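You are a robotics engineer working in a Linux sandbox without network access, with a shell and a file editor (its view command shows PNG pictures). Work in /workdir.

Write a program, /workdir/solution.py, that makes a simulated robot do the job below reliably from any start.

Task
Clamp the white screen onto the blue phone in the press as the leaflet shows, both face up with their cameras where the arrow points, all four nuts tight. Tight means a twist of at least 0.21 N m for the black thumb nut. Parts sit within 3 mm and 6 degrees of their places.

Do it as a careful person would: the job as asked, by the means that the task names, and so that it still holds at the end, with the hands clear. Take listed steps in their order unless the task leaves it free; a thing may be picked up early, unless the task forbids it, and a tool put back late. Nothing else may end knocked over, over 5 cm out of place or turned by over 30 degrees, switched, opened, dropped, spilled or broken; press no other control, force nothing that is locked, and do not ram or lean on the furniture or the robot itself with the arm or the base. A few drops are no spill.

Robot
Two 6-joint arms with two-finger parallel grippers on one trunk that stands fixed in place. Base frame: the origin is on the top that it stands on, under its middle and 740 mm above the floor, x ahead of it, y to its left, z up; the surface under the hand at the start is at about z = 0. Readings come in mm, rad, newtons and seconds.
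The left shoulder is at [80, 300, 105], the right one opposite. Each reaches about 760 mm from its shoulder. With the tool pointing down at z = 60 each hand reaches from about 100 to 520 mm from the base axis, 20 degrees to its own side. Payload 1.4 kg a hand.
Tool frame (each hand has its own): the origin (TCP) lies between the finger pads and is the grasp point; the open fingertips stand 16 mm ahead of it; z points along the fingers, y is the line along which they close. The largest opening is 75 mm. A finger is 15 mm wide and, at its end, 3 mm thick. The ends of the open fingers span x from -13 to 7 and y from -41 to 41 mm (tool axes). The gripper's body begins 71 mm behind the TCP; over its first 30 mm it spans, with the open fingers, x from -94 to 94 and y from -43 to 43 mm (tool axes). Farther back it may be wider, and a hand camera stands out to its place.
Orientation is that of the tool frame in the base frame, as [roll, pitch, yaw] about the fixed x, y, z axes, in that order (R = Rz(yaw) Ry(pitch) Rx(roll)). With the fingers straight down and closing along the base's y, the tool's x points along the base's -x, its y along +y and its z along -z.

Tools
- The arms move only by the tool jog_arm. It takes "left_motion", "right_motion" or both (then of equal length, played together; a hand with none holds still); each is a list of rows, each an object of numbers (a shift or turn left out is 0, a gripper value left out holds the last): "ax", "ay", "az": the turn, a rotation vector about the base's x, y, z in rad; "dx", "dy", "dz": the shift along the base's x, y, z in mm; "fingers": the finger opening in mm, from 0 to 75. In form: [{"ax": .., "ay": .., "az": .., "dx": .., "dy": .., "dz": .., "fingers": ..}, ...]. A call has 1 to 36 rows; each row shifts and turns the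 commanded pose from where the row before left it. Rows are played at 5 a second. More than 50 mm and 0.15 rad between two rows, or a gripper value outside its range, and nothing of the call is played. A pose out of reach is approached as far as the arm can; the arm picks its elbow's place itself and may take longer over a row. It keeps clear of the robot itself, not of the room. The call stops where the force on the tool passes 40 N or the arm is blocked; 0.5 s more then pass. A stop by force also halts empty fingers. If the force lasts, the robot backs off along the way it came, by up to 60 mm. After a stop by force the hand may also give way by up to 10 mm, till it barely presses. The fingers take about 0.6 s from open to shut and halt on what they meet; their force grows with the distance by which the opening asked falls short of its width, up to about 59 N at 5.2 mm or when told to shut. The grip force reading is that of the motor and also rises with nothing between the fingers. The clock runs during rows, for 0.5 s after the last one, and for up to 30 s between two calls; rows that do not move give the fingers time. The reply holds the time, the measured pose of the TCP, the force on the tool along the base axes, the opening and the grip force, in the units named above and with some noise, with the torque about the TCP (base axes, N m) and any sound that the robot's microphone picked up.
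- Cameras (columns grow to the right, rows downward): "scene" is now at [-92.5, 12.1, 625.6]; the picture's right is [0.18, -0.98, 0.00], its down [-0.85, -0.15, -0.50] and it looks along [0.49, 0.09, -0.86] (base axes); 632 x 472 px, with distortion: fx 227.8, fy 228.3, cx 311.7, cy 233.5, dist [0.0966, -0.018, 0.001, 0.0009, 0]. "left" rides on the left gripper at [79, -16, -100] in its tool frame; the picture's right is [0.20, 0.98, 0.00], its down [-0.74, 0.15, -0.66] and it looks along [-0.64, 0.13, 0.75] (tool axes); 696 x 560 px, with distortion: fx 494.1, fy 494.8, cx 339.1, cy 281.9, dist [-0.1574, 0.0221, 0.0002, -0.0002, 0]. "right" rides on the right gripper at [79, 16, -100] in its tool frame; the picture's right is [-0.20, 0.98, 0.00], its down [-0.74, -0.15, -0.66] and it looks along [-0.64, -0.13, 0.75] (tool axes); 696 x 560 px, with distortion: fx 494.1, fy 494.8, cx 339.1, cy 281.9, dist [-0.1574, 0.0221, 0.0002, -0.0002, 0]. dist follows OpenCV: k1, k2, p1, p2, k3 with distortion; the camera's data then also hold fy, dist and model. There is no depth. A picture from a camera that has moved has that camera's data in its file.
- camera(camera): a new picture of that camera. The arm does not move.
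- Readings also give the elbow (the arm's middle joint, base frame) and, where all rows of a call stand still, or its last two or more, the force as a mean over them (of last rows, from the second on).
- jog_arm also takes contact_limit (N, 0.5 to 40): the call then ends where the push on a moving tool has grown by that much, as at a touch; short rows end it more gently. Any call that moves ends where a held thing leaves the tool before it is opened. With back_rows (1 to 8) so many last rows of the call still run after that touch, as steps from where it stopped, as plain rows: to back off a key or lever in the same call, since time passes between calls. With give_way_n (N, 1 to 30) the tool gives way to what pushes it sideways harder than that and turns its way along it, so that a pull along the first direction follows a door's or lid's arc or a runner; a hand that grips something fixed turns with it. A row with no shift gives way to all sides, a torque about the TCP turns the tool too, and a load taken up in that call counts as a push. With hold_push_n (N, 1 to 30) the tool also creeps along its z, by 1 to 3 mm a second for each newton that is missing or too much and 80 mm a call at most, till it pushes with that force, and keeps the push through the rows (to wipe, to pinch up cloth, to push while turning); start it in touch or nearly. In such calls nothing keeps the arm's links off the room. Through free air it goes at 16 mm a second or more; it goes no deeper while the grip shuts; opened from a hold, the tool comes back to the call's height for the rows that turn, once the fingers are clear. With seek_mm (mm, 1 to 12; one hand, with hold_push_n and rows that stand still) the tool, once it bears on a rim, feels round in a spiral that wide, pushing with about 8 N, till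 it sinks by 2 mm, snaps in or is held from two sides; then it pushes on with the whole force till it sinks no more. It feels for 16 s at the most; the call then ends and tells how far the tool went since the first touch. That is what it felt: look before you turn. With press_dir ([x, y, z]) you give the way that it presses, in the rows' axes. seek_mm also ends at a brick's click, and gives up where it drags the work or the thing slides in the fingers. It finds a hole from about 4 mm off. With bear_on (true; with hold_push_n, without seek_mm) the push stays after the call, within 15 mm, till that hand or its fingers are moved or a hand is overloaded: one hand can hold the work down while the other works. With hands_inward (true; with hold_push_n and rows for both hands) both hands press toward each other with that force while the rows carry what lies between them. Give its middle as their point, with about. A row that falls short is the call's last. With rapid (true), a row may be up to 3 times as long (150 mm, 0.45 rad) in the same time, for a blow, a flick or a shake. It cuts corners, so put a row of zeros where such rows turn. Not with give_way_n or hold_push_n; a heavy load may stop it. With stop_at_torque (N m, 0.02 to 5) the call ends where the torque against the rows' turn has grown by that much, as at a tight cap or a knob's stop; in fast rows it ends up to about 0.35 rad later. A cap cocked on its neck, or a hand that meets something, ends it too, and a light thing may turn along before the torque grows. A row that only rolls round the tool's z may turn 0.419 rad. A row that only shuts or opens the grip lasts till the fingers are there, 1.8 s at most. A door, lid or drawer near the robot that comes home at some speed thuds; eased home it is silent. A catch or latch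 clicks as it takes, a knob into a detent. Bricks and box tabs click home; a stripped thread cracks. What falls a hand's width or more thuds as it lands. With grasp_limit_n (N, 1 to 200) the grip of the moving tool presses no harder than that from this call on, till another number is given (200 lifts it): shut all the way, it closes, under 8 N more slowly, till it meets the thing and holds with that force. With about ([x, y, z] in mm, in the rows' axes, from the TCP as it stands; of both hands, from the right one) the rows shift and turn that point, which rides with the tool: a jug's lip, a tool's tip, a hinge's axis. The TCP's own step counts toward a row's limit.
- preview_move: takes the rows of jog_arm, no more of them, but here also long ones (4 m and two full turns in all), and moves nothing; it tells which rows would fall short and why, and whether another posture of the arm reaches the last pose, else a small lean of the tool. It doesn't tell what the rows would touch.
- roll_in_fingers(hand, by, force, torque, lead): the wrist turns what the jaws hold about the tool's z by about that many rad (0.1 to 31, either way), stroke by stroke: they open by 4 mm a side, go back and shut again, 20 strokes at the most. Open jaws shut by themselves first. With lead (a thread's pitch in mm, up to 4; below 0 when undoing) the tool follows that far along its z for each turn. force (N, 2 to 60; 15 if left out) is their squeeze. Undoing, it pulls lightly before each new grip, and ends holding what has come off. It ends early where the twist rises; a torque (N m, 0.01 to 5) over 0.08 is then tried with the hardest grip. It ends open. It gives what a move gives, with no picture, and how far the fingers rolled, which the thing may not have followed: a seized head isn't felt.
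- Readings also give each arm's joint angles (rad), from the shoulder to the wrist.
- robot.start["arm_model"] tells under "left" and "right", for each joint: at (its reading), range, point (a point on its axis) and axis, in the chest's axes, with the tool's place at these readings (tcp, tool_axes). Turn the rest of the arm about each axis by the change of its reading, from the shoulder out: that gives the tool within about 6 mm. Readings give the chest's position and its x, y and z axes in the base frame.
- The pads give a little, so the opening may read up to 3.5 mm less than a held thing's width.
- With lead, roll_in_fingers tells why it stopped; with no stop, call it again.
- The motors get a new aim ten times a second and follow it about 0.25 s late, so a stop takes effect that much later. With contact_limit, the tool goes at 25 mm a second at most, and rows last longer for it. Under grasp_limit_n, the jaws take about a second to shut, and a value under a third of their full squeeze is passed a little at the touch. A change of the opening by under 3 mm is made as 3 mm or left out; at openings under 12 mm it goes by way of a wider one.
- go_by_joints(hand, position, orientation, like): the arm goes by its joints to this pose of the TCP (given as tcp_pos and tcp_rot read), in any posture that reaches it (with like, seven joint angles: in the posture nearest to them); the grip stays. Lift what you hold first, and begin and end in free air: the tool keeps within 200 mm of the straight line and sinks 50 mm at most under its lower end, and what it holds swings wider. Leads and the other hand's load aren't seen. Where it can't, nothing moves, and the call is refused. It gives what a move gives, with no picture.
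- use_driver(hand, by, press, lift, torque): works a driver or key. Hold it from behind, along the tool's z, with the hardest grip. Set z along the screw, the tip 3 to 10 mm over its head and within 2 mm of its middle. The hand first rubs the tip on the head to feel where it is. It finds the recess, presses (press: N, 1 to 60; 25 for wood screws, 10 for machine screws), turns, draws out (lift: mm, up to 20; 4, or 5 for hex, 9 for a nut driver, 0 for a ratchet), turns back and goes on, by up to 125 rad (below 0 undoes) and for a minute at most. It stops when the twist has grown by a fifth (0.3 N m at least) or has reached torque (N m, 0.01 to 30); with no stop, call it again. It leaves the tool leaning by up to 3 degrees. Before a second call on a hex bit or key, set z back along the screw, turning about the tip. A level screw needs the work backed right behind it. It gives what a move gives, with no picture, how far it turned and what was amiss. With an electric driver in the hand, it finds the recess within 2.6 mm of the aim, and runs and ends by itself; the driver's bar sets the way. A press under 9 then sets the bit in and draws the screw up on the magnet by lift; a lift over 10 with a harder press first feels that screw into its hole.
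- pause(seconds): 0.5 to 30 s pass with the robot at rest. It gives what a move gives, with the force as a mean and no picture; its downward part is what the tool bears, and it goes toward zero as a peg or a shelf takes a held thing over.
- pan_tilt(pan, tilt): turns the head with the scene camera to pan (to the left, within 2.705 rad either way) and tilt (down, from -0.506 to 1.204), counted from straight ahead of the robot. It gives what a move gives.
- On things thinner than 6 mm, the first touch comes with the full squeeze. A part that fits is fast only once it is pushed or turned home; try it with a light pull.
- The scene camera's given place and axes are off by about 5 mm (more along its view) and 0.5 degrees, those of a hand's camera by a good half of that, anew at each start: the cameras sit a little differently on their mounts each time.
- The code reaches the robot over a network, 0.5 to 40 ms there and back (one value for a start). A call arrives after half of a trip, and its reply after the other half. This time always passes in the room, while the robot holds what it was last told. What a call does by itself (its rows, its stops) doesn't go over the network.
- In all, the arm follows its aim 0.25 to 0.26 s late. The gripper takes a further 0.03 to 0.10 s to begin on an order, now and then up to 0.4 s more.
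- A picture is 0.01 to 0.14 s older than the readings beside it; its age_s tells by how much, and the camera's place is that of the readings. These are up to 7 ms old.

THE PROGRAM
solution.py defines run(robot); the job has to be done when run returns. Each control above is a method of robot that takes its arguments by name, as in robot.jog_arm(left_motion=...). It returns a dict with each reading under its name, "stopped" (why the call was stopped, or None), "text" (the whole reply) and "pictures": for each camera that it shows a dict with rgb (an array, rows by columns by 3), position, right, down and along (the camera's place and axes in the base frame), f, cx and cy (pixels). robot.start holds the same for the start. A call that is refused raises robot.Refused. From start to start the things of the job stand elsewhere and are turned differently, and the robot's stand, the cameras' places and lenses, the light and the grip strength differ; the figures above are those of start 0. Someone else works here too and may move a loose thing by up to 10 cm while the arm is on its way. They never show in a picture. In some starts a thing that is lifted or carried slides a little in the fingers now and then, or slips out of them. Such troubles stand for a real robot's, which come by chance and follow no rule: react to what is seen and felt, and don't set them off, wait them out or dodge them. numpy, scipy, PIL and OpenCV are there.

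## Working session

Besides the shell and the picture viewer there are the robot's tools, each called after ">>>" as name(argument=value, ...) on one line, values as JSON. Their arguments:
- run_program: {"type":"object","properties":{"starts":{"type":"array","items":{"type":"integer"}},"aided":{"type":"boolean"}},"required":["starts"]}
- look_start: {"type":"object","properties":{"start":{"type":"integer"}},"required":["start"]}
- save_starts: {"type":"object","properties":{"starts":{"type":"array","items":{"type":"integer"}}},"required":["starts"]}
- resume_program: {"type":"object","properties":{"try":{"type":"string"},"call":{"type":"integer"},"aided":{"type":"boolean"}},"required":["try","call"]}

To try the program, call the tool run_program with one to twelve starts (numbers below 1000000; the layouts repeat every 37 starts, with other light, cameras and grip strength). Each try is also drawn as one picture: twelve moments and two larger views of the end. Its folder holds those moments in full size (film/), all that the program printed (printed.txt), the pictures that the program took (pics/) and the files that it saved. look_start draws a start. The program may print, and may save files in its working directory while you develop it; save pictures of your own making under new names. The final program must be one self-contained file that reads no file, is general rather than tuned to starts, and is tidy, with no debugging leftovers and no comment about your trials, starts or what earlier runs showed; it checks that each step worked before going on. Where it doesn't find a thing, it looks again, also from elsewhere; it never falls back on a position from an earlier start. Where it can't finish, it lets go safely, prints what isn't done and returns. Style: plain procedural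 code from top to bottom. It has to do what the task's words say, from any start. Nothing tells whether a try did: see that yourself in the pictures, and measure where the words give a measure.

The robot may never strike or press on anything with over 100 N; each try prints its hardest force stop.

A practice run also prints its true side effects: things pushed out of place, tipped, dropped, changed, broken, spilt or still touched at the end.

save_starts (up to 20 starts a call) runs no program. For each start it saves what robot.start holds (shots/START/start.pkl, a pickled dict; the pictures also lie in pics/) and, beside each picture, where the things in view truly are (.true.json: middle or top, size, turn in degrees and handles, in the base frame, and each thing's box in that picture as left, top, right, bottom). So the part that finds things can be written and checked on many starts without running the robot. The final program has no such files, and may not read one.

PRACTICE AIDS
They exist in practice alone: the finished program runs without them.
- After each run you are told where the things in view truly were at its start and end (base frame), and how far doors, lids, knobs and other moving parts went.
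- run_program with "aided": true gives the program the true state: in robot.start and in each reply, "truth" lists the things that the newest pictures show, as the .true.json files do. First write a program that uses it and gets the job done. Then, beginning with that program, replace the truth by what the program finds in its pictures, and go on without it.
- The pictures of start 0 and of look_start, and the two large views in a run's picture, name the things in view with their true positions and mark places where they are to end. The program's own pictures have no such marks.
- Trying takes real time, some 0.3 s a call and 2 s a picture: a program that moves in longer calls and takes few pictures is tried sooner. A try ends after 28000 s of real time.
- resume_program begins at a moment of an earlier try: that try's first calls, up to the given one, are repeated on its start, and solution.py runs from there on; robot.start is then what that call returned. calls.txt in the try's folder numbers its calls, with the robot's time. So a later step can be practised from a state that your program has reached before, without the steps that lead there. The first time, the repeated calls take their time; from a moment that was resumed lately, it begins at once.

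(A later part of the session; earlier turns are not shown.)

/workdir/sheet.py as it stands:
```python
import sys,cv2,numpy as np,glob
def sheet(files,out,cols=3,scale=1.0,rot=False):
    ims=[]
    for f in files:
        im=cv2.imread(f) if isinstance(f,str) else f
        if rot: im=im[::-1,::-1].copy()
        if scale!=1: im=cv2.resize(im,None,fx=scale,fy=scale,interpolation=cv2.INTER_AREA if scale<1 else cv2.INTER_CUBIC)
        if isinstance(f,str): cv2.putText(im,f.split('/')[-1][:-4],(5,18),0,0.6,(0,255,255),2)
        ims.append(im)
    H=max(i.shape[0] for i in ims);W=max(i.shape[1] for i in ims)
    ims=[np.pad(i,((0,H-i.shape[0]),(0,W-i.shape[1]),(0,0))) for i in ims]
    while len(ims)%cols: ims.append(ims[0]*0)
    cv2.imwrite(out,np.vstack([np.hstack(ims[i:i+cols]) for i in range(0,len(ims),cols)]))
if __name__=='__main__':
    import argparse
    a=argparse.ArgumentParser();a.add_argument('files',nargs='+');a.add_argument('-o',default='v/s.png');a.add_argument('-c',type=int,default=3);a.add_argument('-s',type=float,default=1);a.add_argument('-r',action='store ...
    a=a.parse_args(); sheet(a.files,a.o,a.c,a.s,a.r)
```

```bash
cd /workdir && cat src/58_survey.py src/30_fit.py
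```

```text
# ---------------------------------------------------------------- searching the bench


def vantage_points(hand):
    """Joint angles from which the hand's camera looks down on the bench."""
    foot = S["arm"][hand]["shoulder"][0] * (1, 1, 0)
    poses = [pose(foot + (r * np.cos(a), r * np.sin(a), z), aimed(a + b, lean, a + b))
             for a in np.arange(-1.8, 1.81, 0.2) for r in (170, 230, 290, 350, 410) for z in (135, 190)
             for b in (-1.4, -0.7, 0, 0.7, 1.4) for lean in (-0.4, -0.1, 0.2)]
    q = joints_of(hand, np.array(poses))
    q = q[leeway(hand, q) > 0.12]
    return q[clearance(hand, q, gripper_balls(hand, 75), fixed_boxes()) > 22]


def sight(hand, cameras, X):
    """How well the hand's camera sees the points from each of these poses (0 to 1)."""
    way = X - cameras[:, None, :3, 3]
    local, distance = way @ cameras[:, :3, :3], np.linalg.norm(way, axis=-1)
    inside = mask_at(S["lens"][hand]["free"], project(S["lens"][hand], local)) & (local[..., 2] > 0.6 * distance)
    return inside * np.clip((600 - distance) / 250, 0, 1) * np.clip((-way[..., 2] / distance - 0.35) / 0.35, 0, 1)


def outlooks(hand, X):
    """The hand's vantage points, and how well each shows the points."""
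    q = S["vantage"][hand]
    cameras = np.array_split(tool_for(hand, q) @ S["mount"][hand], 20)
    return q, np.vstack([sight(hand, some, X).astype(np.float32) for some in cameras])


def go_to_best(hand, q, worth):
    """Takes the hand to the vantage point that is worth most and can be reached; gives its index, or None."""
    for k in np.argsort(-worth)[:40]:
        if worth[k] > 0 and clearance(hand, q[k:k + 1], gripper_balls(hand, 75), obstacles(hand, passing=True))[0] > 12:
            if travel(hand, tool_for(hand, q[k]), 75):
                return k
    return None


def calibrate(hand):
    """Looks at the press from several sides, to learn the arm's errors."""
    q, seen = outlooks(hand, apply(press_pose(), at_height(np.vstack([POSTS, PINS / 2, [(0, 0)]]), SLAB_TOP)))
    worth, good = seen.mean(1), 0
    for _ in range(8):
        k = go_to_best(hand, q, worth)
        if k is None:
            break
        good += learn_from_press(look(hand)) is not None
        if good == 3:
            return True
        worth = worth * (1 - 0.9 * np.exp(-((q - q[k]) ** 2).sum(1) / 1.5))
    return good > 1


def loose(kind):
    return [part for part in S["parts"] if part["kind"] == kind and not part["placed"]]


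def lacking(kinds):
    return [kind for kind in kinds if sum(part["kind"] == kind for part in S["parts"]) < KINDS[kind]["count"]]


def is_gone(view, part):
    """Whether a picture plainly shows the bare bench where the part was."""
    kind = KINDS[part["kind"]]
    X = apply(part["T"], at_height(np.vstack([circle(r, n=8) for r in (5.5, 7)]), kind["high"][2]))
    X = np.vstack([X, apply(part["T"], [(x, 0, kind["high"][2]) for x in np.linspace(kind["low"][0], 0, 8)[2:-2]])])
    uv, eye = pixels_of(view, X), view["cam"][:3, 3]
    if not mask_at(view["free"], uv).all() or not 0 < apply(inv(view["cam"]), X)[0, 2] < 450:
        return False
    if any(hidden_by(model["bodies"], apply(inv(T), X), apply(inv(T), eye)).any() for model, T in in_the_way(part)):
        return False
    return not mask_at(cv2.dilate(coloured(view, kind["colour"]), np.ones((15, 15), np.uint8)), uv).any()


def note_parts(view):
    """Brings the list of loose parts up to date with a picture."""
    spotted = spot_parts(view)
    S["parts"] = [part for part in S["parts"] if part["placed"] or part is S["held"] or not is_gone(view, part)]
    for found in spotted:
        new = dict(kind=found["kind"], T=found["T"], placed=False, worth=found["match"] - found["distance"] / 1500)
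        single = KINDS[found["kind"]]["count"] == 1
        same = [part for part in S["parts"] if (single and part["kind"] == new["kind"])
                or (not part["placed"] and np.linalg.norm(middle_of(part) - middle_of(new)) < 18)]
        if not same:
            S["parts"].append(new)
        elif not same[0]["placed"] and same[0] is not S["held"] and new["worth"] > same[0]["worth"]:
            same[0].update(new)


def middle_of(part):
    kind = KINDS[part["kind"]]
    return apply(part["T"], (kind["low"] + kind["high"]) / 2)


def search(kinds, around=None, views=30):
    """Looks over the bench, first around a point, until all parts of these kinds are known."""
    X = at_height(np.stack(np.meshgrid(np.arange(-60, 800, 30), np.arange(-900, 901, 30)), -1).reshape(-1, 2), 5)
    X = X[on_bench(X) & (np.abs(apply(inv(S["leaflet"]), X)[:, :2] - (0, 100)) > (200, 190)).any(1)]
    centre, radius = (press_pose()[:3, 3], 350) if around is None else (around, 110)
    weight = 1 / (1 + (np.linalg.norm(X - centre, axis=1) / radius) ** 4)
    options = {hand: outlooks(hand, X) for hand in HANDS}
    for _ in range(views):
        if not lacking(kinds):
            break
        worth = {hand: options[hand][1] @ weight * (0.6 if S["parked"][hand] else 1) for hand in HANDS}
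        hand = max(HANDS, key=lambda h: worth[h].max())
        q, seen = options[hand]
        k = go_to_best(hand, q, worth[hand])
        if k is None:
            seen[np.argsort(-worth[hand])[:40]] = 0
            continue
        view = look(hand)
        learn_from_press(view, in_the_way()[1:])
        note_parts(view)
        hidden = hidden_by(PRESS["bodies"], apply(inv(press_pose()), X), apply(inv(press_pose()), view["cam"][:3, 3]))
        weight = weight * (1 - np.where(hidden, 0.4, 0.9) * seen[k])
        seen[((q - q[k]) ** 2).sum(1) < 0.2] = 0
    return not lacking(kinds)


def find_fixtures():
    """Finds the press and the leaflet with the head's camera, turning the head if it must."""
    view = view_of(S["reply"]["pictures"]["scene"])
    for pan, tilt in ((0, 1.0), (0.4, 0.9), (-0.4, 0.9), (0, 0.75), (None, None)):
        press = find_press(with_grey_table(view, "scene"))
        if press["match"] > 0.4:
            leaflet = find_leaflet(view, press["T"])
            if leaflet["match"] > 0.3:
                begin_filter(press["T"])
                S["leaflet"] = flat(*leaflet["T"][:2, 3], 0, yaw_of(leaflet["T"]))
                return True
        if pan is not None:
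            S["reply"] = S["robot"].pan_tilt(pan=pan, tilt=tilt)
            view = snap("scene")
    return False


def get_ready(robot):
    """Finds the press, measures the hands and finds the parts; tells whether the work can begin."""
    S.clear()
    S.update(robot=robot, reply=robot.start, arm={hand: arm_of(robot.start, hand) for hand in HANDS}, parts=[], held=None,
             parked=dict.fromkeys(HANDS, False), mount={}, table={}, lens={}, vantage={})
    S["aim"] = {hand: reading_of(hand) for hand in HANDS}
    if not find_fixtures():
        return False
    for hand in HANDS:
        measure_mount(hand)
        S["vantage"][hand] = vantage_points(hand)
    for hand in HANDS:
        park(hand)
    if not all(calibrate(hand) for hand in HANDS):
        return False
    search(KINDS)
    S["stands"] = [flat(*part["T"][:2, 3], 0, yaw_of(press_pose())) for part in loose("phone") + loose("screen")]
    return True
# ---------------------------------------------------------------- fitting models to pictures
# A view is a dict: img, the lens, cam (the camera's pose) and free (the pixels that the gripper leaves free).


def project(view, X):
    z = np.maximum(X[..., 2], 1.0)
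    x, y = X[..., 0] / z, X[..., 1] / z
    k1, k2, p1, p2 = view["dist"][:4]
    r2 = np.minimum(x * x + y * y, 4.0)
    k = 1 + k1 * r2 + k2 * r2 * r2
    return np.stack([view["f"] * (x * k + 2 * p1 * x * y + p2 * (r2 + 2 * x * x)) + view["cx"],
                     view["fy"] * (y * k + p1 * (r2 + 2 * y * y) + 2 * p2 * x * y) + view["cy"]], -1)


def pixels_of(view, X):
    return project(view, apply(inv(view["cam"]), X))


def rays_of(view, uv):
    K = np.array([[view["f"], 0, view["cx"]], [0, view["fy"], view["cy"]], [0, 0, 1]])
    stop = (cv2.TERM_CRITERIA_COUNT, 20, 0)
    xy = cv2.undistortPointsIter(np.asarray(uv, float).reshape(-1, 1, 2), K, view["dist"], None, None, stop)
    return unit(np.c_[xy.reshape(-1, 2), np.ones(len(xy))]) @ view["cam"][:3, :3].T


def on_level(view, uv, z):
    """Where the rays through these pixels meet the height z."""
    d, eye = rays_of(view, uv), view["cam"][:3, 3]
    return eye + d * ((z - eye[2]) / np.minimum(d[:, 2], -1e-3))[:, None]


def mask_at(mask, uv):
    u, v = np.round(uv[..., 0]).astype(int), np.round(uv[..., 1]).astype(int)
    inside = (u >= 2) & (v >= 2) & (u < mask.shape[1] - 2) & (v < mask.shape[0] - 2)
    return inside & (mask[np.where(inside, v, 0), np.where(inside, u, 0)] > 0)


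def hidden_by(bodies, X, eye):
    """Which of the points lie behind one of the convex bodies."""
    hidden = np.zeros(len(X), bool)
    for planes in bodies:
        a, b = X @ planes[:, :3].T + planes[:, 3], planes[:, :3] @ eye + planes[:, 3]
        t = a / np.where(np.abs(a - b) < 1e-9, 1e-9, a - b)
        enter = np.where((a > 0) & (b <= 0), t, 0).max(1)
        leave = np.where((a <= 0) & (b > 0), t, 1).min(1)
        hidden |= (enter < leave) & ~((a > 0) & (b > 0)).any(1)
    return hidden


def visible_edges(view, model, T, others=()):
    """The model's points in sight at pose T: index, pixel, outward normal in the picture, colour and weight."""
    C = inv(view["cam"]) @ T
    eye = inv(C)[:3, 3]
    to_eye = unit(eye - model["X"])
    f, g = (model["f"] * to_eye).sum(1) > 0, (model["g"] * to_eye).sum(1) > 0
    fold = f & g & (model["crease"] > 0)
    i = np.flatnonzero((f != g) | fold | (f & (model["crease"] < 0)))
    X = apply(C, model["X"][i])
    uv = project(view, X)
    keep = (X[:, 2] > 20) & mask_at(view["free"], uv)
    i, X, uv = i[keep], X[keep], uv[keep]
    near = model["X"][i] + 0.15 * model["out"][i] + 0.3 * to_eye[i]
    beyond = near - to_eye[i] * (60 * model["one_colour"] * (f != g)[i])[:, None]
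    keep = ~hidden_by(model["bodies"], beyond, eye)
    for other, S in others:
        rel = inv(S) @ T
        keep &= ~hidden_by(other["bodies"], apply(rel, near), apply(rel, eye))
    i, X, uv = i[keep], X[keep], uv[keep]
    tangent = (project(view, X + 0.1 * model["along"][i] @ C[:3, :3].T) - uv) / 0.1
    normal = unit(tangent[:, ::-1] * (1, -1))
    outward = project(view, X + 0.1 * model["out"][i] @ C[:3, :3].T) - uv
    normal *= np.where((normal * outward).sum(1) < 0, -1, 1)[:, None]
    weight = np.minimum(np.linalg.norm(tangent, axis=1) * model["span"][i] / 4, 2)
    weight *= np.where(fold[i], model["crease"][i], 1)
    return i, uv, normal, model["colour"][i] * ~fold[i, None], weight


def edge_strength(view, uv, normal, colour, reach):
    """For each point, how strongly an edge shows at each pixel from -reach to reach along its normal."""
    s = np.arange(-reach - 2, reach + 3, dtype=np.float32)
    line = uv[:, None] + s[:, None] * normal[:, None]
    side = (normal[:, ::-1] * (1, -1))[:, None]
    profile = 0
    for k in (-1.2, 0, 1.2):
        at = (line + k * side).astype(np.float32)
        profile = profile + cv2.remap(view["img"], at, None, cv2.INTER_LINEAR, borderMode=cv2.BORDER_REPLICATE) / 3
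    slope = (profile[:, :-2] - profile[:, 2:]) / (profile[:, 1:-1].mean(2, keepdims=True) * 0.15 + 100) * 115
    signed = (slope * colour[:, None]).sum(2)
    strength = np.where(colour.any(1)[:, None], signed, np.linalg.norm(slope, axis=2))
    return strength * mask_at(view["free"], line[:, 1:-1])


def find_edges(view, uv, normal, colour, reach):
    """The offset of the likeliest edge along each normal, and how far it can be trusted (0 to 1)."""
    g = edge_strength(view, uv, normal, colour, reach)
    a, b, c = g[:, :-2], g[:, 1:-1], g[:, 2:]
    s = np.arange(-reach, reach + 1)
    peak = (b >= a) & (b > c) & (a != 0) & (c != 0)
    k = np.argmax(np.where(peak, b, 0) * np.exp(-0.7 * (s / reach) ** 2), 1)
    rows = np.arange(len(uv))
    a, b, c, peak = a[rows, k], b[rows, k], c[rows, k], peak[rows, k]
    offset = s[k] + 0.5 * (a - c) / np.minimum(a - 2 * b + c, -1e-6)
    return np.where(peak, offset, 0), peak * np.clip((b - 4) / 14, 0, 1)


def edge_rows(view, C, X, normal):
    """How far each edge point moves along its normal for a small step of the model in its own frame."""
    Xc = apply(C, X)
    uv = project(view, Xc)
    J = np.stack([((project(view, Xc + 0.01 * C[:3, k]) - uv) * normal).sum(1) / 0.01 for k in range(3)], 1)
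    return np.c_[J, np.cross(X, J)]


def spread(*sigma):
    """The information of a pose that is known to so many mm (three) and degrees (three)."""
    return np.diag(1 / np.r_[sigma[:3], np.radians(sigma[3:])] ** 2)


def fit(view, model, T, prior, reaches=(8, 5, 3, 3), others=(), mean=None):
    """Draws the pose T to the picture's edges; prior is the information that ties it to mean (or to T)."""
    mean = T if mean is None else mean
    result = dict(T=T, info=np.zeros((6, 6)), match=0.0, length=0.0)
    for reach in reaches:
        i, uv, normal, colour, weight = visible_edges(view, model, T, others)
        if len(i) < 8:
            break
        offset, trust = find_edges(view, uv, normal, colour, reach)
        J = edge_rows(view, inv(view["cam"]) @ T, model["X"][i], normal)
        off_mean = step_of(inv(T) @ mean)
        d = np.zeros(6)
        for scale in np.geomspace(reach, max(0.5, reach / 6), 6):
            w = weight * trust / (1 + ((offset - J @ d) / scale) ** 2) ** 2
            info = J.T @ (J * w[:, None])
            d = np.linalg.solve(info + prior, J.T @ (w * offset) + prior @ off_mean)
        T = T @ stepped(d)
        hit = weight * trust * (np.abs(offset - J @ d) < 1.0)
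        result = dict(T=T, info=info, match=hit.sum() / weight.sum(), length=4 * hit.sum())
    return result


def slid_to_edges(view, model, T, shift, others=()):
    """Slides the model over the picture by up to shift pixels; gives how well it lies at best, and its pose."""
    i, uv, normal, colour, weight = visible_edges(view, model, T, others)
    if len(i) < 8:
        return 0.0, T
    if "slopes" not in view:
        soft = cv2.GaussianBlur(view["img"], (0, 0), 1.4)
        view["slopes"] = [cv2.Sobel(soft, -1, *d) / 4 * (view["free"][..., None] > 0) for d in ((1, 0), (0, 1))]
    k = slice(None, None, 1 + len(i) // 250)
    uv, normal, colour, weight = uv[k], normal[k], colour[k], weight[k]
    steps = np.arange(-shift, shift + 1, 2 if shift < 30 else 3)
    grid = np.stack(np.meshgrid(steps, steps), -1).reshape(-1, 2)
    at = (uv[:, None] + grid).astype(np.float32)
    gx, gy = [cv2.remap(g, at, None, cv2.INTER_NEAREST) for g in view["slopes"]]
    slope = -gx * normal[:, None, :1] - gy * normal[:, None, 1:]
    signed = np.einsum("nkc,nc->nk", slope, colour)
    strength = np.where(colour.any(1)[:, None], signed, np.linalg.norm(slope, axis=2))
    score = weight @ np.clip(strength / 20, -0.3, 1) / weight.sum()
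    best = np.argmax(score * (1 - 0.1 * (grid ** 2).sum(1) / max(shift, 1) ** 2))
    distance = np.linalg.norm(apply(T, model["X"][i]).mean(0) - view["cam"][:3, 3])
    before, after = rays_of(view, [uv.mean(0), uv.mean(0) + grid[best]])
    return score[best], pose((after - before) * distance) @ T
```

```bash
cd /workdir && cat dev/dbg.py dev/e5.py dv.py src/40_calib.py src/25_hand.py
```

```text
# ======== dev only
import pickle,time,traceback,os
np.set_printoptions(precision=1,suppress=True,linewidth=200)
D=dict(calls=0,pics=0,t0=time.time(),truth={})
NAME={'corner stop':'stop','blue phone body':'phone','white screen':'screen','yellow foam pad':'pad','red press plate':'plate','rubber spring':'spring','black thumb nut':'nut'}
class Spy:
    def __init__(s,r): s.r=r; s.start=r.start; s.Refused=r.Refused
    def __getattr__(s,n):
        f=getattr(s.r,n)
        def g(**k):
            r=f(**k); D['calls']+=1; D['clock']=r.get('clock')
            if n=='camera': D['pics']+=1; D['pic']=r['pictures'][k['camera']]
            if r.get('truth'): D['truth']=r['truth']
            if r.get('stopped') or 'out of reach' in r['text']: say('  STOP',n,r.get('stopped'),[l for l in r['text'].split('\n') if 'reach' in l][:1])
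            for l in r['text'].split('\n'):
                if any(w in l.lower() for w in ('sound','heard','thud','click','crack')): say('  SOUND',l[:150])
            return r
        return g
def say(*a):
    with open('log.txt','a') as f: print('[%d p%d]'%(D['calls'],D['pics']),*a,file=f)
def tell(*a): say(*a); print(*a)
def plain(): return {k:v for k,v in S.items() if k not in('robot','lens','vantage')}|{'reply':{k:v for k,v in S['reply'].items() if k!='pictures'}}
def keep(name,full=False):
    d=plain()
    if full: d.update(lens={h:{k:v for k,v in l.items() if k not in('img','slopes')} for h,l in S['lens'].items()},vantage=S['vantage'])
    d['D']={k:D[k] for k in('calls','pics')}
    os.makedirs('st',exist_ok=True); pickle.dump(d,open('st/%s.pkl'%name,'wb'))
def hook(name,after=None,before=None):
    f=globals()[name]
    def g(*a,**k):
        if before: before(*a,**k)
        r=f(*a,**k)
        if after: after(r,*a,**k)
        return r
    globals()[name]=g
def _look(v,hand,*a):
    d=plain(); d['view']={k:x for k,x in v.items() if k not in('img','free')}; d['jpg']=cv2.imencode('.png',D['pic']['rgb'])[1]; d['free']=np.packbits(v['free'])
    os.makedirs('st',exist_ok=True); pickle.dump(d,open('st/p%d.pkl'%D['pics'],'wb'))
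hook('look',_look)
def ps(T): return '(%.1f %.1f %.1f y%.1f t%.1f)'%(*T[:3,3],np.degrees(yaw_of(T)),np.degrees(tilt_of(T)))
hook('learn_from_press',lambda r,v,*a: say('press',v['hand'],'none' if r is None else '%.2f %d %s'%(r['match'],r['length'],ps(press_pose()))))
hook('spot_parts',lambda r,v: say('spot',' '.join('%s%.2f@%d,%d'%(f['kind'],f['match'],*f['T'][:2,3]) for f in r)))
hook('travel',lambda r,*a,**k: r or say('TRAVEL FAILED',a[0],ps(a[1])))
hook('park',lambda r,*a,**k: r or say('PARK FAILED',a[0]))

def rel(T): return ps(inv(press_pose())@T)
def force(h): return np.array(S['reply'][h+'_wrist_force'])
hook('refit',lambda r,v,p,*a: say(' refit',p['kind'],'%.2f %d'%(r['match'],r['length']),'d',None if r['T'] is None else step_of(inv(p['T'])@r['T'])*[1,1,1,57.3,57.3,57.3]))
hook('plan_for',lambda p,k: say('PLAN',k,None if p is None else '%s slot %s cost %.1f seat %s gap %d at %s'%(p['hand'],p['slot'],p['cost'],p['seat'].round(2).tolist(),p['gap'],ps(p['part']['T']))))
hook('take',lambda r,p: say('TAKE',r,'gap',gap_of(p['hand']),'grip',S['reply'][p['hand']+'_grip_force']))
hook('put',lambda r,p: say('PUT',r))
def _mv(r,h,poses,*a,**k):
    if len(poses) and k.get('step',45)<10: say('  mv',len(poses),'miss',way_between(poses[-1],tool_of(h))*[1,1,1,57.3,57.3,57.3],'F',force(h))
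hook('move',_mv)
hook('settle',lambda r,h,T,*a,**k: say('  settle',r,way_between(T,tool_of(h))*[1,1,1,57.3,57.3,57.3],'F',force(h)))

hook('sits_well',lambda r,h,p: say('SITS',r,p['kind']))
hook('lay_down',lambda r,*a: r and say('LAID'))
hook('get_rid_of_load',lambda r,*a: tell('RID',r))
def restore(robot,run,name):
    import glob
    d=pickle.load(open(glob.glob('/workdir/runs/%s*/st/%s.pkl'%(run,name))[0],'rb')); D.update(d.pop('D')); S.clear(); S.update(d); S['robot']=Spy(robot)
def run(robot):
    ok=get_ready(Spy(robot)); keep('ready',True)
    tell('READY',ok,'lacking',lacking(KINDS),len(S['parts']))
    for kind in KINDS:
        ok=do_kind(kind); keep(kind,True); tell(kind,ok,D['calls'])
        if not ok: return
    for h in HANDS: park(h)
    tell('real %.0f'%(time.time()-D['t0']))
import glob,json,pickle,sys,time
for f in sorted(glob.glob('/workdir/src/[0-9]*.py')):
    exec(compile(open(f).read(),f,'exec'))
from sheet import sheet
np.set_printoptions(precision=2,suppress=True,linewidth=200)
def rawview(p):
    R=np.array([p['right'],p['down'],p['along']]).T; U,_,V=np.linalg.svd(R)
    im=p['rgb']
    return dict(rgb=im,img=cv2.GaussianBlur(im.astype(np.float32),(0,0),0.7),f=p['f'],fy=p['fy'],cx=p['cx'],cy=p['cy'],dist=np.array(p['dist'],float),cam=pose(p['position'],U@V),free=np.ones(im.shape[:2],np.uint8))
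def fileview(path):
    p=json.load(open(path+'.json')); p['rgb']=cv2.imread(path+'.png')[:,:,::-1].copy(); return rawview(p)
def overlay(view,items,s=2,gamma=0.7,crop=None,reach=3,rot=True):
    im=(255*(view['rgb'][:,:,::-1]/255.)**gamma).astype(np.uint8)
    im=cv2.resize(im,None,fx=s,fy=s,interpolation=cv2.INTER_CUBIC)
    for it in items:
        model,T=it[:2]
        i,uv,n,c,w=visible_edges(view,model,T,it[2] if len(it)>2 else ())
        if not len(i): continue
        o,t=find_edges(view,uv,n,c,reach)
        for u,oo,tt in zip(uv,o,t):
            col=(0,255,0) if abs(oo)<0.5 and tt>0.3 else (0,255,255) if abs(oo)<1 and tt>0.3 else (255,0,0) if tt<=0.3 else (0,0,255)
            cv2.circle(im,(int(((u[0]+.5)*s-.5)*16),int(((u[1]+.5)*s-.5)*16)),14,col,-1,cv2.LINE_AA,4)
    if crop is not None:
        x,y,r=[int(v*s) for v in crop]; im=np.pad(im,((r,r),(r,r),(0,0)))[max(y,0):y+2*r,max(x,0):x+2*r]
    return im[::-1,::-1].copy() if rot else im
def mount_fit(views,h,gaps):
    M=nominal_mount(h); T=None
    c=M[:3,3]; A=np.eye(6); A[:3,3:]=-np.array([[0,-c[2],c[1]],[c[2],0,-c[0]],[-c[1],c[0],0]])
    info=A.T@spread(2.5,2.5,3.5,0.25,0.25,0.25)@A; mean=np.eye(4)
    for v,g in zip(views,gaps):
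        v=dict(v); v['cam']=M; v['free']=np.ones_like(v['free']); v['free'][440:]=0
        m=finger_model(g)
        if T is None:
            sc,T=slid_to_edges(v,m,np.eye(4),28); T=fit(v,m,T,info,(12,8,6,4),mean=mean)['T']
        r=fit(v,m,T,info,(3,2,2),mean=mean); T=mean=r['T']; info=info+r['info']
    return inv(T)@M
def toolpose(last,h): return pose(last[h+'_tcp_pos'],Rotation.from_euler('xyz',last[h+'_tcp_rot']).as_matrix())
def balanced(v,tab=None):
    tab=table_colour(v) if tab is None else tab
    v['img']=(v['img']*(150/tab)).astype(np.float32); v['tab']=tab; return v
def setup(s,L=None,M=None):
    import mont
    st=mont.load(s); S['arm']={h:arm_of(st,h) for h in HANDS}
    v=balanced(rawview(st['pictures']['scene'])); begin_filter(find_press(v)['T']); S['tab']={}
    if M is None:
        from lg import pic
        M={}
        for h in HANDS:
            ls=[l for l in L if l['name']=='fing' and l['cam']==h][:5]
            M[h]=mount_fit([rawview(pic(l)) for l in ls],h,[l['last'][h+'_finger_gap'] for l in ls])
    S['mount']=M
def handview(p,h,last=None,gap=75.1):
    v=rawview(p) if isinstance(p,dict) else fileview(p); M=S['mount'][h]
    T=toolpose(last,h) if last else v['cam']@inv(S['given'][h])
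    if last: gap=last[h+'_finger_gap']; S.setdefault('given',{})[h]=inv(T)@v['cam']
    v.update(hand=h,reading=T,cam=corrected(h,T)@M); v['free']=free_of_gripper(v,M,gap)
    if h not in S['tab']: S['tab'][h]=table_colour(v)
    return balanced(v,S['tab'][h])
def topdown(v,T,z,a,b,s=6):
    g=np.stack(np.meshgrid(np.arange(-a,a,1/s),-np.arange(-b,b,1/s)),-1); uv=pixels_of(v,apply(T,np.dstack([g,np.full(g.shape[:2],z)]))).astype(np.float32)
    im=cv2.remap(v['rgb'][:,:,::-1].copy(),uv,None,cv2.INTER_CUBIC)
    for x in range(-int(a//10)*10,int(a),10): cv2.line(im,(int((x+a)*s),0),(int((x+a)*s),8 if x else 20),(0,255,255))
    for y in range(-int(b//10)*10,int(b),10): cv2.line(im,(0,int((b-y)*s)),(8 if y else 20,int((b-y)*s)),(0,255,255))
    return im
def state0(s,last=None):
    import mont
    S.update(pickle.load(open(f'S{s}.pkl','rb'))); S['parts']=[]; S['held']=None; S['leaflet']=pickle.load(open('leaf.pkl','rb'))[s]
def fullview(l):
    S['reply']=l['last']; v=handview(l['reply']['pictures'][l['cam']],l['cam'],l['last']); paint_out_arms(v,l['cam']); return v
def loadp(run,n):
    import glob
    d=pickle.load(open(glob.glob(f'/workdir/runs/{run}*/st/p{n}.pkl')[0],'rb'))
    v=d.pop('view'); v['rgb']=cv2.imdecode(d.pop('jpg'),1); v['free']=np.unpackbits(d.pop('free')).reshape(v['rgb'].shape[:2])
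    S.update(d); v['img']=cv2.GaussianBlur(v['rgb'].astype(np.float32),(0,0),0.7)*(150/S['table'][v['hand']]).astype(np.float32); return v
def ps(T): return '(%.1f %.1f %.1f y%.1f t%.1f)'%(*T[:3,3],np.degrees(yaw_of(T)),np.degrees(tilt_of(T)))
def cropat(v,X,r=110,s=2,items=(),gamma=0.8):
    u=pixels_of(v,X); return overlay(v,items,s,gamma,crop=(max(0,min(u[0],696)),max(0,min(u[1],560)),r))
def loadst(run,name):
    import glob
    S.clear(); S.update(pickle.load(open(glob.glob(f'/workdir/runs/{run}*/st/{name}.pkl')[0],'rb')))

# ---------------------------------------------------------------- where the hands truly are
# A Kalman filter learns, from pictures of the press, each arm's joint offsets (6) and the error of its foot (6),
# and the press's place (x, y, yaw). The state of the whole job is kept in S.

S = {}
ERRORS = {"left": slice(0, 12), "right": slice(12, 24)}
ARM_DOUBT = np.r_[np.radians([1.5, 0.6, 0.6, 2.8, 1.6, 2.2]), 1.5, 1.5, 2, np.radians([0.2, 0.4, 0.15])]
FOOT_LEAN = np.radians(-0.85)
PLAY = np.r_[0.5, 0.5, 0.5, np.radians([0.14, 0.14, 0.14])]


def begin_filter(press):
    S["state"] = np.r_[np.tile(FOOT_LEAN * (np.arange(12) == 10), 2), press[:2, 3], yaw_of(press)]
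    S["doubt"] = np.diag(np.r_[ARM_DOUBT, ARM_DOUBT, 7, 7, np.radians(1.2)] ** 2)


def press_pose(state=None):
    x, y, yaw = (S["state"] if state is None else state)[24:]
    return flat(x, y, 0, yaw)


def foot_error(hand, state):
    foot = pose(S["arm"][hand]["shoulder"][0] * (1, 1, 0))
    return foot @ stepped(state[ERRORS[hand]][6:]) @ inv(foot)


def with_offsets(arm, T, offsets):
    return tool_at(arm, joints_for(arm, T) + offsets)


def corrected(hand, reading, state=None):
    state = S["state"] if state is None else state
    return foot_error(hand, state) @ with_offsets(S["arm"][hand], reading, state[ERRORS[hand]][:6])


def as_read(hand, T):
    return with_offsets(S["arm"][hand], inv(foot_error(hand, S["state"])) @ T, -S["state"][ERRORS[hand]][:6])


def joints_of(hand, T):
    return joints_for(S["arm"][hand], inv(foot_error(hand, S["state"])) @ T)


def tool_for(hand, q):
    return foot_error(hand, S["state"]) @ tool_at(S["arm"][hand], q)


def leeway(hand, q):
    """How far these joint angles are from the limits, and the elbow from being stretched."""
    low, high = S["arm"][hand]["limits"].T + S["state"][ERRORS[hand]][:6]
    return np.minimum(q - np.maximum(low, [-2.4, -0.7, 0.38, -9, 0.5, -9]), np.minimum(high, [2.4, 9, 2.8, 9, 2.65, 9]) - q).min(-1)


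def carried(T):
    """Takes a small step in one frame to the same step in a frame in which that one has the pose T."""
    R = T[:3, :3]
    return np.block([[R, np.cross(T[:3, 3], R.T).T], [np.zeros((3, 3)), R]])


def seen_doubt(view, T, press=False):
    """How a thing at T would seem to shift with the filter's state, and the covariance that the joints' play adds."""
    hand, columns = view["hand"], []
    tool = corrected(hand, view["reading"])
    for k in range(27):
        state = S["state"] + 1e-4 * (np.arange(27) == k)
        thing = press_pose(state) @ inv(press_pose()) @ T if press else T
        moved = corrected(hand, view["reading"], state) if k // 12 == HANDS.index(hand) else tool
        columns.append(step_of(inv(T) @ tool @ inv(moved) @ thing) / 1e-4)
    G = carried(inv(T) @ tool)
    return np.array(columns).T, G @ np.diag(PLAY ** 2) @ G.T


def learn_from_press(view, others=()):
    """Finds the press in a hand's picture and improves the filter; gives the fit, in the view's new frame."""
    P = press_pose()
    H, play = seen_doubt(view, P, True)
    doubt = H @ S["doubt"] @ H.T + play
    distance = np.linalg.norm(view["cam"][:3, 3] - P[:3, 3])
    shift = int(np.clip(3 * np.sqrt(np.trace(doubt[:3, :3])) * view["f"] / distance, 8, 75))
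    turns = np.radians([0, -2.5, 2.5, -5, 5]) if shift > 20 else [0]
    reaches = (14, 9, 6, 4, 3, 2, 2) if shift > 20 else (5, 4, 3, 2, 2)
    found = best_fit(view, PRESS, [P @ flat(0, 0, 0, a) for a in turns], np.linalg.inv(doubt), shift, reaches, others,
                     mean=P)
    if found["match"] < 0.55 or found["length"] < 350:
        return None
    noise = play + np.linalg.inv(found["info"] / 4 + spread(30, 30, 30, 10, 10, 10))
    miss, total = step_of(inv(P) @ found["T"]), H @ S["doubt"] @ H.T + noise
    if miss @ np.linalg.solve(total, miss) > 60:
        return None
    gain = S["doubt"] @ H.T @ np.linalg.inv(total)
    S["state"] = S["state"] + gain @ miss
    S["doubt"] = S["doubt"] - gain @ H @ S["doubt"] + np.diag(np.r_[ARM_DOUBT, ARM_DOUBT, 0, 0, 0] / 100) ** 2
    S["leaflet"] = press_pose() @ inv(P) @ S["leaflet"]
    for part in S["parts"]:
        part["T"] = press_pose() @ inv(P) @ part["T"]
    camera = corrected(view["hand"], view["reading"]) @ S["mount"][view["hand"]]
    found["T"], view["cam"] = camera @ inv(view["cam"]) @ found["T"], camera
    return found
# ---------------------------------------------------------------- the gripper (tool frame)

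# Sections of a finger: z, back x, front x, and its inner and outer face, counted from the opening.
FINGER = [(-66, -72, 7, 3.3, 26), (-53, -67.6, 5.8, 3.55, 25.2), (-10.8, -29.9, 5.8, 0.87, 7.6),
          (16.1, -6.6, 5.8, 0.03, 2.8)]


def finger_rings(gap, side):
    return [(rect(back, front, *sorted((side * (gap / 2 + a), side * (gap / 2 + b)))), z)
            for z, back, front, a, b in FINGER]


def finger_model(gap):
    pieces = []
    for side in (1, -1):
        rings = finger_rings(gap, side)
        pieces.append(loft(rings[1:], DARK, crease=0, solid=False))
        pieces += [only_hiding(loft(rings[k:k + 2], DARK)) for k in range(3)]
    return make_model(pieces, 1.0)


def free_of_gripper(view, mount, gap):
    free = np.ones(view["img"].shape[:2], np.uint8)
    for side in (1, -1):
        rings = [at_height(*ring) for ring in finger_rings(gap, side)]
        for a, b in zip(rings, rings[1:]):
            X = np.vstack([a + (b - a) * t for t in np.linspace(0, 1, 4)])
            for k in range(0, 12, 4):
                hull = cv2.convexHull(np.round(project(view, apply(inv(mount), X[k:k + 8]))).astype(np.int32))
                cv2.fillConvexPoly(free, hull, 0)
    rail = project(view, apply(inv(mount), [(7, y, -58) for y in np.linspace(-75, 75, 9)]))
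    cv2.fillPoly(free, [np.round(np.vstack([rail, rail[::-1] + (0, 600)])).astype(np.int32)], 0)
    return cv2.erode(free, np.ones((3, 3), np.uint8))


def nominal_mount(hand):
    s = 1 if hand == "left" else -1
    right, along = unit([0.203 * s, 0.979, 0]), unit([-0.643, 0.133 * s, 0.754])
    right = unit(right - along * (right @ along))
    return pose((78.7, -16.45 * s, -99.4), np.c_[right, np.cross(along, right), along])
```

```bash
cd /workdir && ls runs/013_start6 runs/013_start6/st | head -40; grep -n "PLAN\|TAKE\|PUT\|SITS\|RID\|LAID" runs/013_start6/log.txt | sed -n 1,80p | cut -c1-150
```

```text
runs/013_start6:
calls.txt
film
film.png
log.txt
pics
printed.txt
solution.py
st

runs/013_start6/st:
p10.pkl
p100.pkl
p101.pkl
p102.pkl
p103.pkl
p104.pkl
p105.pkl
p106.pkl
p107.pkl
p108.pkl
p109.pkl
p11.pkl
p110.pkl
p111.pkl
p112.pkl
p113.pkl
p114.pkl
p115.pkl
p116.pkl
p117.pkl
p118.pkl
p12.pkl
p13.pkl
p14.pkl
p15.pkl
p16.pkl
p17.pkl
p18.pkl
p19.pkl
36:[57 p26] PLAN stop left slot 3 cost 1.8 seat [-6.5, -2.0, -1.57, 0.13, 0.0] gap 45 at (171.7 127.9 -1.2 y-25.0 t0.0)
43:[67 p29] TAKE True gap 28.3 grip 27.0
52:[74 p31] PUT True
55:[77 p32] SITS True stop
56:[77 p32] PLAN stop left slot 1 cost 1.8 seat [-6.5, -2.0, 1.57, 0.26, 0.0] gap 45 at (444.2 24.3 -1.9 y-167.1 t0.1)
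64:[87 p35] TAKE True gap 28.3 grip 27.8
73:[94 p37] PUT True
76:[97 p38] SITS True stop
77:[97 p38] PLAN stop left slot 0 cost 1.8 seat [-2.0, -6.5, 0.0, 0.26, 0.0] gap 45 at (243.1 391.4 -2.4 y84.9 t0.1)
84:[106 p41] TAKE True gap 28.2 grip 27.5
93:[115 p43] PUT True
96:[118 p44] SITS True stop
97:[118 p44] PLAN stop left slot 2 cost 2.5 seat [-2.0, -6.5, 3.14, 0.0, 0.0] gap 45 at (153.8 -7.3 -2.7 y-6.5 t0.2)
104:[127 p47] TAKE True gap 28.2 grip 26.4
113:[135 p49] PUT True
116:[138 p50] SITS True stop
118:[138 p50] PLAN phone left slot 0 cost 2.7 seat [0.0, 0.0, 0.0, 0.0, 0.0] gap 75 at (356.1 288.9 -2.0 y-115.1 t0.4)
125:[147 p53] TAKE True gap 58.6 grip 21.9
134:[154 p55] PUT True
137:[157 p56] SITS True phone
139:[157 p56] PLAN screen left slot 0 cost 4.0 seat [0.0, 0.0, 0.0, 0.13, 0.0] gap 69 at (449.3 132.4 10.4 y-90.3 t0.3)
147:[168 p59] TAKE True gap 58.6 grip 9.6
156:[176 p61] PUT True
159:[179 p62] SITS True screen
161:[179 p62] PLAN pad left slot 0 cost 1.8 seat [0.0, 0.0, 3.14, 0.26, 0.0] gap 73 at (519.1 452.5 -1.8 y165.6 t1.3)
168:[189 p65] TAKE True gap 50.3 grip 6.3
177:[196 p67] PUT True
180:[199 p68] SITS True pad
182:[199 p68] PLAN plate right slot None cost 4.5 seat [0.0, 0.0, 1.57, 0.0, 0.0] gap 45 at (479.3 -247.0 -2.0 y174.5 t0.4)
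189:[209 p71] TAKE True gap 29.1 grip 44.0
192:[214 p71] LAID
193:[214 p71] PLAN plate right slot 0 cost 1.1 seat [0.0, 0.0, 5.76, 0.26, 0.0] gap 45 at (425.4 -228.0 -0.8 y5.5 t0.0)
200:[223 p74] TAKE True gap 29.0 grip 41.1
230:[251 p79] PUT True
233:[254 p80] SITS True plate
235:[254 p80] PLAN spring right slot 1 cost 1.3 seat [0.0, 0.0, 0.79, 0.0, 0.0] gap 35 at (114.1 -114.7 -0.9 y0.2 t0.1)
242:[265 p83] TAKE False gap 35.0 grip 0.0
243:[265 p83] PLAN spring right slot 1 cost 1.3 seat [0.0, 0.0, 0.79, 0.0, 0.0] gap 35 at (113.4 -115.2 32.8 y0.2 t0.1)
246:[267 p84] TAKE False gap 35.0 grip 0.0
247:[267 p84] PLAN spring right slot 1 cost 1.3 seat [0.0, 0.0, 0.79, 0.0, 0.0] gap 35 at (113.6 -114.9 0.2 y-0.0 t0.1)
254:[278 p87] TAKE False gap 35.4 grip 0.0
255:[278 p87] PLAN spring right slot 1 cost 1.3 seat [0.0, 0.0, 0.79, 0.0, 0.0] gap 35 at (115.5 -115.5 33.9 y-0.1 t0.1)
258:[280 p88] TAKE False gap 35.4 grip 0.0
259:[280 p88] PLAN spring right slot 1 cost 1.3 seat [0.0, 0.0, 0.79, 0.0, 0.0] gap 35 at (114.4 -115.5 0.0 y-0.0 t0.1)
266:[291 p91] TAKE False gap 34.5 grip 0.1
267:[291 p91] PLAN spring right slot 1 cost 1.3 seat [0.0, 0.0, 0.79, 0.0, 0.0] gap 35 at (113.9 -114.8 33.6 y0.1 t0.1)
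270:[293 p92] TAKE False gap 34.5 grip 0.1
271:[293 p92] PLAN spring right slot 1 cost 1.3 seat [0.0, 0.0, 0.79, 0.0, 0.0] gap 35 at (113.7 -115.0 0.2 y0.0 t0.1)
278:[304 p95] TAKE False gap 35.0 grip 0.1
279:[304 p95] PLAN spring right slot 1 cost 1.3 seat [0.0, 0.0, 0.79, 0.0, 0.0] gap 35 at (113.5 -114.9 34.4 y0.1 t0.1)
282:[306 p96] TAKE False gap 35.0 grip 0.1
283:[306 p96] PLAN spring right slot 1 cost 1.3 seat [0.0, 0.0, 0.79, 0.0, 0.0] gap 35 at (113.4 -115.0 0.2 y0.0 t0.1)
290:[317 p99] TAKE False gap 35.4 grip 0.1
291:[317 p99] PLAN spring right slot 1 cost 1.3 seat [0.0, 0.0, 0.79, 0.0, 0.0] gap 35 at (113.6 -113.0 33.3 y0.1 t0.1)
294:[319 p100] TAKE False gap 35.4 grip 0.0
295:[319 p100] PLAN spring right slot 1 cost 1.3 seat [0.0, 0.0, 0.79, 0.0, 0.0] gap 35 at (113.5 -113.3 0.1 y0.0 t0.1)
302:[330 p103] TAKE False gap 35.5 grip 0.0
303:[330 p103] PLAN spring right slot 1 cost 1.3 seat [0.0, 0.0, 0.79, 0.0, 0.0] gap 35 at (114.4 -114.2 32.6 y-0.1 t0.2)
306:[332 p104] TAKE False gap 35.5 grip 0.0
307:[332 p104] PLAN spring right slot 1 cost 1.3 seat [0.0, 0.0, 0.79, 0.0, 0.0] gap 35 at (114.6 -114.5 0.3 y-0.0 t0.1)
314:[343 p107] TAKE False gap 34.5 grip 0.2
315:[343 p107] PLAN spring right slot 1 cost 1.3 seat [0.0, 0.0, 0.79, 0.0, 0.0] gap 35 at (114.9 -113.4 32.9 y-0.0 t0.0)
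318:[345 p108] TAKE False gap 34.5 grip 0.0
319:[345 p108] PLAN spring right slot 1 cost 1.3 seat [0.0, 0.0, 0.79, 0.0, 0.0] gap 35 at (114.6 -113.0 0.5 y0.0 t0.1)
326:[356 p111] TAKE False gap 35.1 grip 0.0
327:[356 p111] PLAN spring right slot 1 cost 1.3 seat [0.0, 0.0, 0.79, 0.0, 0.0] gap 35 at (114.3 -112.8 32.3 y-0.1 t0.1)
330:[358 p112] TAKE False gap 35.1 grip 0.1
331:[358 p112] PLAN spring right slot 1 cost 1.3 seat [0.0, 0.0, 0.79, 0.0, 0.0] gap 35 at (130.5 -97.0 -0.4 y0.0 t0.1)
339:[370 p115] TAKE False gap 35.4 grip 0.1
340:[370 p115] PLAN spring right slot 1 cost 1.3 seat [0.0, 0.0, 0.79, 0.0, 0.0] gap 35 at (240.4 -284.1 -0.5 y-0.0 t0.1)
348:[382 p118] TAKE False gap 34.7 grip 0.0
```

```bash
cd /workdir && ls; ls v | head -30; ls start0/pics
```

```text
S0.pkl
S1.pkl
S2.pkl
S3.pkl
ba0.pkl
ba0.py
cal.py
calf.py
calp.pkl
calp.py
calq.py
calr.py
cals.py
crop.py
dev
dv.py
err_009_start0.pkl
err_009_start1.pkl
err_009_start2.pkl
err_009_start3.pkl
leaf.pkl
lg.py
map.py
mk.sh
mont.py
mont2.py
mount0.pkl
pics
press.pkl
runs
sheet.py
shots
solution.py
src
start0
t1.py
t10.py
t11.py
t12.py
t13.py
t14.py
t15.py
t16.py
t17.py
t18.py
t19.py
t2.py
t20.py
t21.py
t3.py
t4.py
t5.py
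t5b.py
t6.py
t7.py
t8.py
t9.py
tplan.py
tr.py
v
m0.png
m1.png
m2.png
m3.png
m4.png
n0.png
n1.png
n2.png
s.png
s2.png
s3.png
000_left.json
000_left.png
000_right.json
000_right.png
000_scene.json
000_scene.png
```

```bash
cd /workdir && sed -n 161,246p runs/013_start6/log.txt | cut -c1-140; cat sheet.py
```

```text
[179 p62] PLAN pad left slot 0 cost 1.8 seat [0.0, 0.0, 3.14, 0.26, 0.0] gap 73 at (519.1 452.5 -1.8 y165.6 t1.3)
[181 p63]  refit pad 1.00 642 d [ 1.4  1.   1.5  0.4  0.2 -0.5]
[183 p63]   settle True [-0.4  1.1 -0.1 -0.   0.1  0.1] F [1.9 1.2 0.2]
[184 p64]  refit pad 0.96 838 d [ 0.1  0.8  0.5  0.5  0.5 -0.3]
[185 p64]   settle True [-0.1  0.7  0.5  0.   0.1  0.3] F [2.1 1.7 0.3]
[186 p64]   mv 1 miss [-0.1 -0.7  1.1  0.   0.1 -0.1] F [-3.1 -0.1  0. ]
[189 p65]  refit pad 0.63 507 d [-4.   1.3 -4.7  0.9  3.  -1.7]
[189 p65] TAKE True gap 50.3 grip 6.3
[191 p66] press left 0.99 520 (322.6 72.3 0.0 y-90.5 t0.0)
[191 p66]  refit pad 0.61 483 d [ 0.2  0.2  0.2  0.3 -0.1 -0. ]
[192 p66]   settle True [-0.8 -0.2  2.1  0.2 -0.1 -0.3] F [ 1.5 -1.1  1.2]
[193 p67] press left 0.90 993 (322.6 72.2 0.0 y-90.5 t0.0)
[193 p67]  refit pad 0.60 474 d [-0.1 -0.1 -0.1 -0.  -0.   0.1]
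[194 p67]   settle True [-0.5  0.3  0.1  0.1 -0.1 -0.2] F [ 1.3 -0.3  1.3]
[195 p67]   mv 1 miss [ 0.5  0.3  0.6  0.2 -0.  -0. ] F [-0.1 -0.4  1. ]
[196 p67]   mv 1 miss [ 0.5 -0.1  0.3  0.2 -0.  -0. ] F [ 1.3 -1.9  1.4]
[196 p67] PUT True
[199 p68] press left 0.93 1214 (322.6 72.2 0.0 y-90.5 t0.0)
[199 p68]  refit pad 0.98 602 d [ 2.4 -1.1  1.2 -0.7 -1.9  1.4]
[199 p68] SITS True pad
[199 p68] pad True 199
[199 p68] PLAN plate right slot None cost 4.5 seat [0.0, 0.0, 1.57, 0.0, 0.0] gap 45 at (479.3 -247.0 -2.0 y174.5 t0.4)
[202 p69]  refit plate 0.79 1456 d [ 1.7 -2.5  1.6 -0.5 -0.1  0.2]
[203 p69]   settle True [ 0.3 -1.6  1.4 -0.2 -0.3  0.3] F [ 0.4 -1.1  1.4]
[204 p70]  refit plate 0.85 1796 d [-0.2 -0.1  0.1 -0.1 -0.   0.1]
[205 p70]   settle True [ 0.3  0.3  0.4 -0.2  0.1  0.3] F [-4.4 -1.1 -1.6]
[206 p70]   mv 1 miss [ 0.3 -0.5  1.1 -0.   0.2  0. ] F [-0.5  0.3  1.4]
[209 p71]  refit plate 0.93 1905 d [-0.2  0.8  0.2 -0.   0.  -0.2]
[209 p71] TAKE True gap 29.1 grip 44.0
[212 p71]   STOP jog_arm stopped in row 6 (right hand): the force on the tool changed by as much as was asked; the commanded pose now lies o
[212 p71]   mv 1 miss [-0.5  1.1  7.2  0.4  0.1 -0.2] F [-2.  -0.3  0.5]
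[214 p71] LAID
[214 p71] PLAN plate right slot 0 cost 1.1 seat [0.0, 0.0, 5.76, 0.26, 0.0] gap 45 at (425.4 -228.0 -0.8 y5.5 t0.0)
[216 p72]  refit plate 0.86 1265 d [ 1.6 -1.9 -0.1 -0.2 -0.1 -0.2]
[217 p72]   settle True [ 0.5 -0.5  2.9  0.2 -0.1 -0.2] F [-0.2 -0.4  2.2]
[218 p73]  refit plate 0.87 1297 d [-0.  -0.  -0.8  0.   0.1  0. ]
[219 p73]   settle True [-0.6 -0.9  0.6  0.2  0.1 -0.2] F [-0.8  0.2  1. ]
[220 p73]   mv 1 miss [ 0.  -0.1 -0.   0.2 -0.1 -0.2] F [ 0.3 -0.1  1.1]
[223 p74]  refit plate 0.86 1094 d [ 0.2 -0.3  0.2  0.  -0.1  0.2]
[223 p74] TAKE True gap 29.0 grip 41.1
[225 p75] press right none
[225 p75]  refit plate 0.87 1117 d [-0.2  0.1  0.1  0.1  0.1 -0.1]
[227 p75]   settle True [ 0.7 -0.2  0.9  0.1  0.  -0.2] F [-3.5 -5.5 -5.3]
[228 p76] press right none
[228 p76]  refit plate 0.87 1113 d [ 0. -0. -0.  0. -0. -0.]
[230 p76]   settle True [ 0.6 -0.3  0.1 -0.1  0.1 -0. ] F [-2.2 -3.1 -5.2]
[231 p76]   mv 1 miss [-0.  -0.6  5.2  0.2 -0.1 -0. ] F [1.9 3.5 7.1]
[232 p76]   mv 9 miss [-0.2 -0.4  5.3  0.2 -0.1 -0. ] F [1.5 0.  5.4]
[233 p76]   mv 9 miss [-0.1 -0.4  4.9  0.3 -0.2  0.1] F [-3.3 -5.3  2.7]
[234 p76]   mv 1 miss [ 0.5 -0.7  0.9  0.1 -0.1 -0. ] F [-2.5 -4.6 -6.1]
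[235 p77] press right none
[235 p77]  refit plate 0.87 1107 d [ 0.   0.1 -0.   0.2  0.  -0.1]
[236 p77]   settle True [-0.  -0.7 -0.2 -0.1  0.2  0.1] F [ 3.6  4.1 -2.3]
[237 p77]   mv 1 miss [-0.6 -0.8  5.4  0.   0.1  0.1] F [4.2 3.5 6.8]
[238 p77]   mv 9 miss [-0.6 -0.7  5.1  0.2 -0.   0.2] F [-3.6 -7.8  0.6]
[239 p77]   mv 9 miss [-0.6 -0.7  5.   0.3 -0.3  0.2] F [-2.9 -6.   1.5]
[240 p77]   mv 1 miss [ 0.9  1.2  0.2  0.3 -0.3  0.2] F [-3.3 -5.2 -5.6]
[241 p78] press right none
[241 p78]  refit plate 0.87 1115 d [ 0.   0.  -0.   0.2  0.  -0.1]
[242 p78]   settle True [ 0.5 -0.1  0.4  0.1  0.1  0. ] F [ 1.4  0.8 -1.9]
[243 p78]   mv 1 miss [-0.5 -0.4  5.1  0.5 -0.2  0.1] F [3.3 4.7 8.6]
[244 p78]   mv 9 miss [-0.5 -0.2  5.1  0.4 -0.1  0.1] F [-2.9 -5.3  1. ]
[245 p78]   mv 9 miss [-0.7 -0.3  5.   0.5 -0.2  0.2] F [-0.4 -1.2  4.8]
[246 p78]   mv 1 miss [-0.2 -0.  -0.1  0.2 -0.1  0.2] F [-5.1 -8.  -5.6]
[247 p79] press right none
[247 p79]  refit plate 0.83 1064 d [-1.1  0.8  0.8  0.4  0.5 -0.4]
[249 p79]   settle True [-0.4 -0.5  0.6 -0.2  0.2 -0.1] F [-0.9 -1.9 -2.8]
[250 p79]   mv 1 miss [-0.3  0.5 -1.9  0.1 -0.1  0.1] F [-2.5 -5.5 -4.2]
[251 p79]   mv 1 miss [-0.3  0.3  2.5  0.2 -0.2  0.1] F [3.6 4.4 4.9]
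[251 p79] PUT True
[254 p80] press right 0.86 519 (322.7 72.4 0.0 y-90.5 t0.0)
[254 p80]  refit plate 0.88 1194 d [ 0.5 -0.7  1.3  0.1 -2.1  0.2]
[254 p80] SITS True plate
[254 p80] plate True 254
[254 p80] PLAN spring right slot 1 cost 1.3 seat [0.0, 0.0, 0.79, 0.0, 0.0] gap 35 at (114.1 -114.7 -0.9 y0.2 t0.1)
[256 p81]  refit spring 0.91 264 d [-0.9 -1.4  0.8 -0.  -0.   0. ]
[257 p81]   settle True [ 0.3  0.4  2.6  0.4 -0.2  0.4] F [ 0.9 -0.3  2.3]
[258 p82]  refit spring 0.89 296 d [-0.2  0.2 -0.4 -0.   0.   0. ]
[259 p82]   settle True [-0.5  0.1  0.6 -0.  -0.1  0.1] F [0.  0.2 0.6]
[260 p82]   mv 1 miss [ 0.4  0.9  0.3  0.1 -0.1 -0. ] F [0.5 0.3 1.5]
[263 p83]  refit spring 0.41 92 d [ 0.7  0.5 -0.1  0.4 -0.3  0. ]
[265 p83] TAKE False gap 35.0 grip 0.0
[265 p83] PLAN spring right slot 1 cost 1.3 seat [0.0, 0.0, 0.79, 0.0, 0.0] gap 35 at (113.4 -115.2 32.8 y0.2 t0.1)
[267 p84]  refit spring 0.17 49 d [-9.2 -4.7 -1.5  0.  -0.  -0. ]
[267 p84] spot nut0.98@262,-213 nut1.00@337,-137 spring0.93@113,-114 spring0.95@242,-33
[267 p84] TAKE False gap 35.0 grip 0.0
import sys,cv2,numpy as np,glob
def sheet(files,out,cols=3,scale=1.0,rot=False):
    ims=[]
    for f in files:
        im=cv2.imread(f) if isinstance(f,str) else f
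        if rot: im=im[::-1,::-1].copy()
        if scale!=1: im=cv2.resize(im,None,fx=scale,fy=scale,interpolation=cv2.INTER_AREA if scale<1 else cv2.INTER_CUBIC)
        if isinstance(f,str): cv2.putText(im,f.split('/')[-1][:-4],(5,18),0,0.6,(0,255,255),2)
        ims.append(im)
    H=max(i.shape[0] for i in ims);W=max(i.shape[1] for i in ims)
    ims=[np.pad(i,((0,H-i.shape[0]),(0,W-i.shape[1]),(0,0))) for i in ims]
    while len(ims)%cols: ims.append(ims[0]*0)
    cv2.imwrite(out,np.vstack([np.hstack(ims[i:i+cols]) for i in range(0,len(ims),cols)]))
if __name__=='__main__':
    import argparse
    a=argparse.ArgumentParser();a.add_argument('files',nargs='+');a.add_argument('-o',default='v/s.png');a.add_argument('-c',type=int,default=3);a.add_argument('-s',type=float,default=1);a.add_argument('-r',action='store_true')
    a=a.parse_args(); sheet(a.files,a.o,a.c,a.s,a.r)
```

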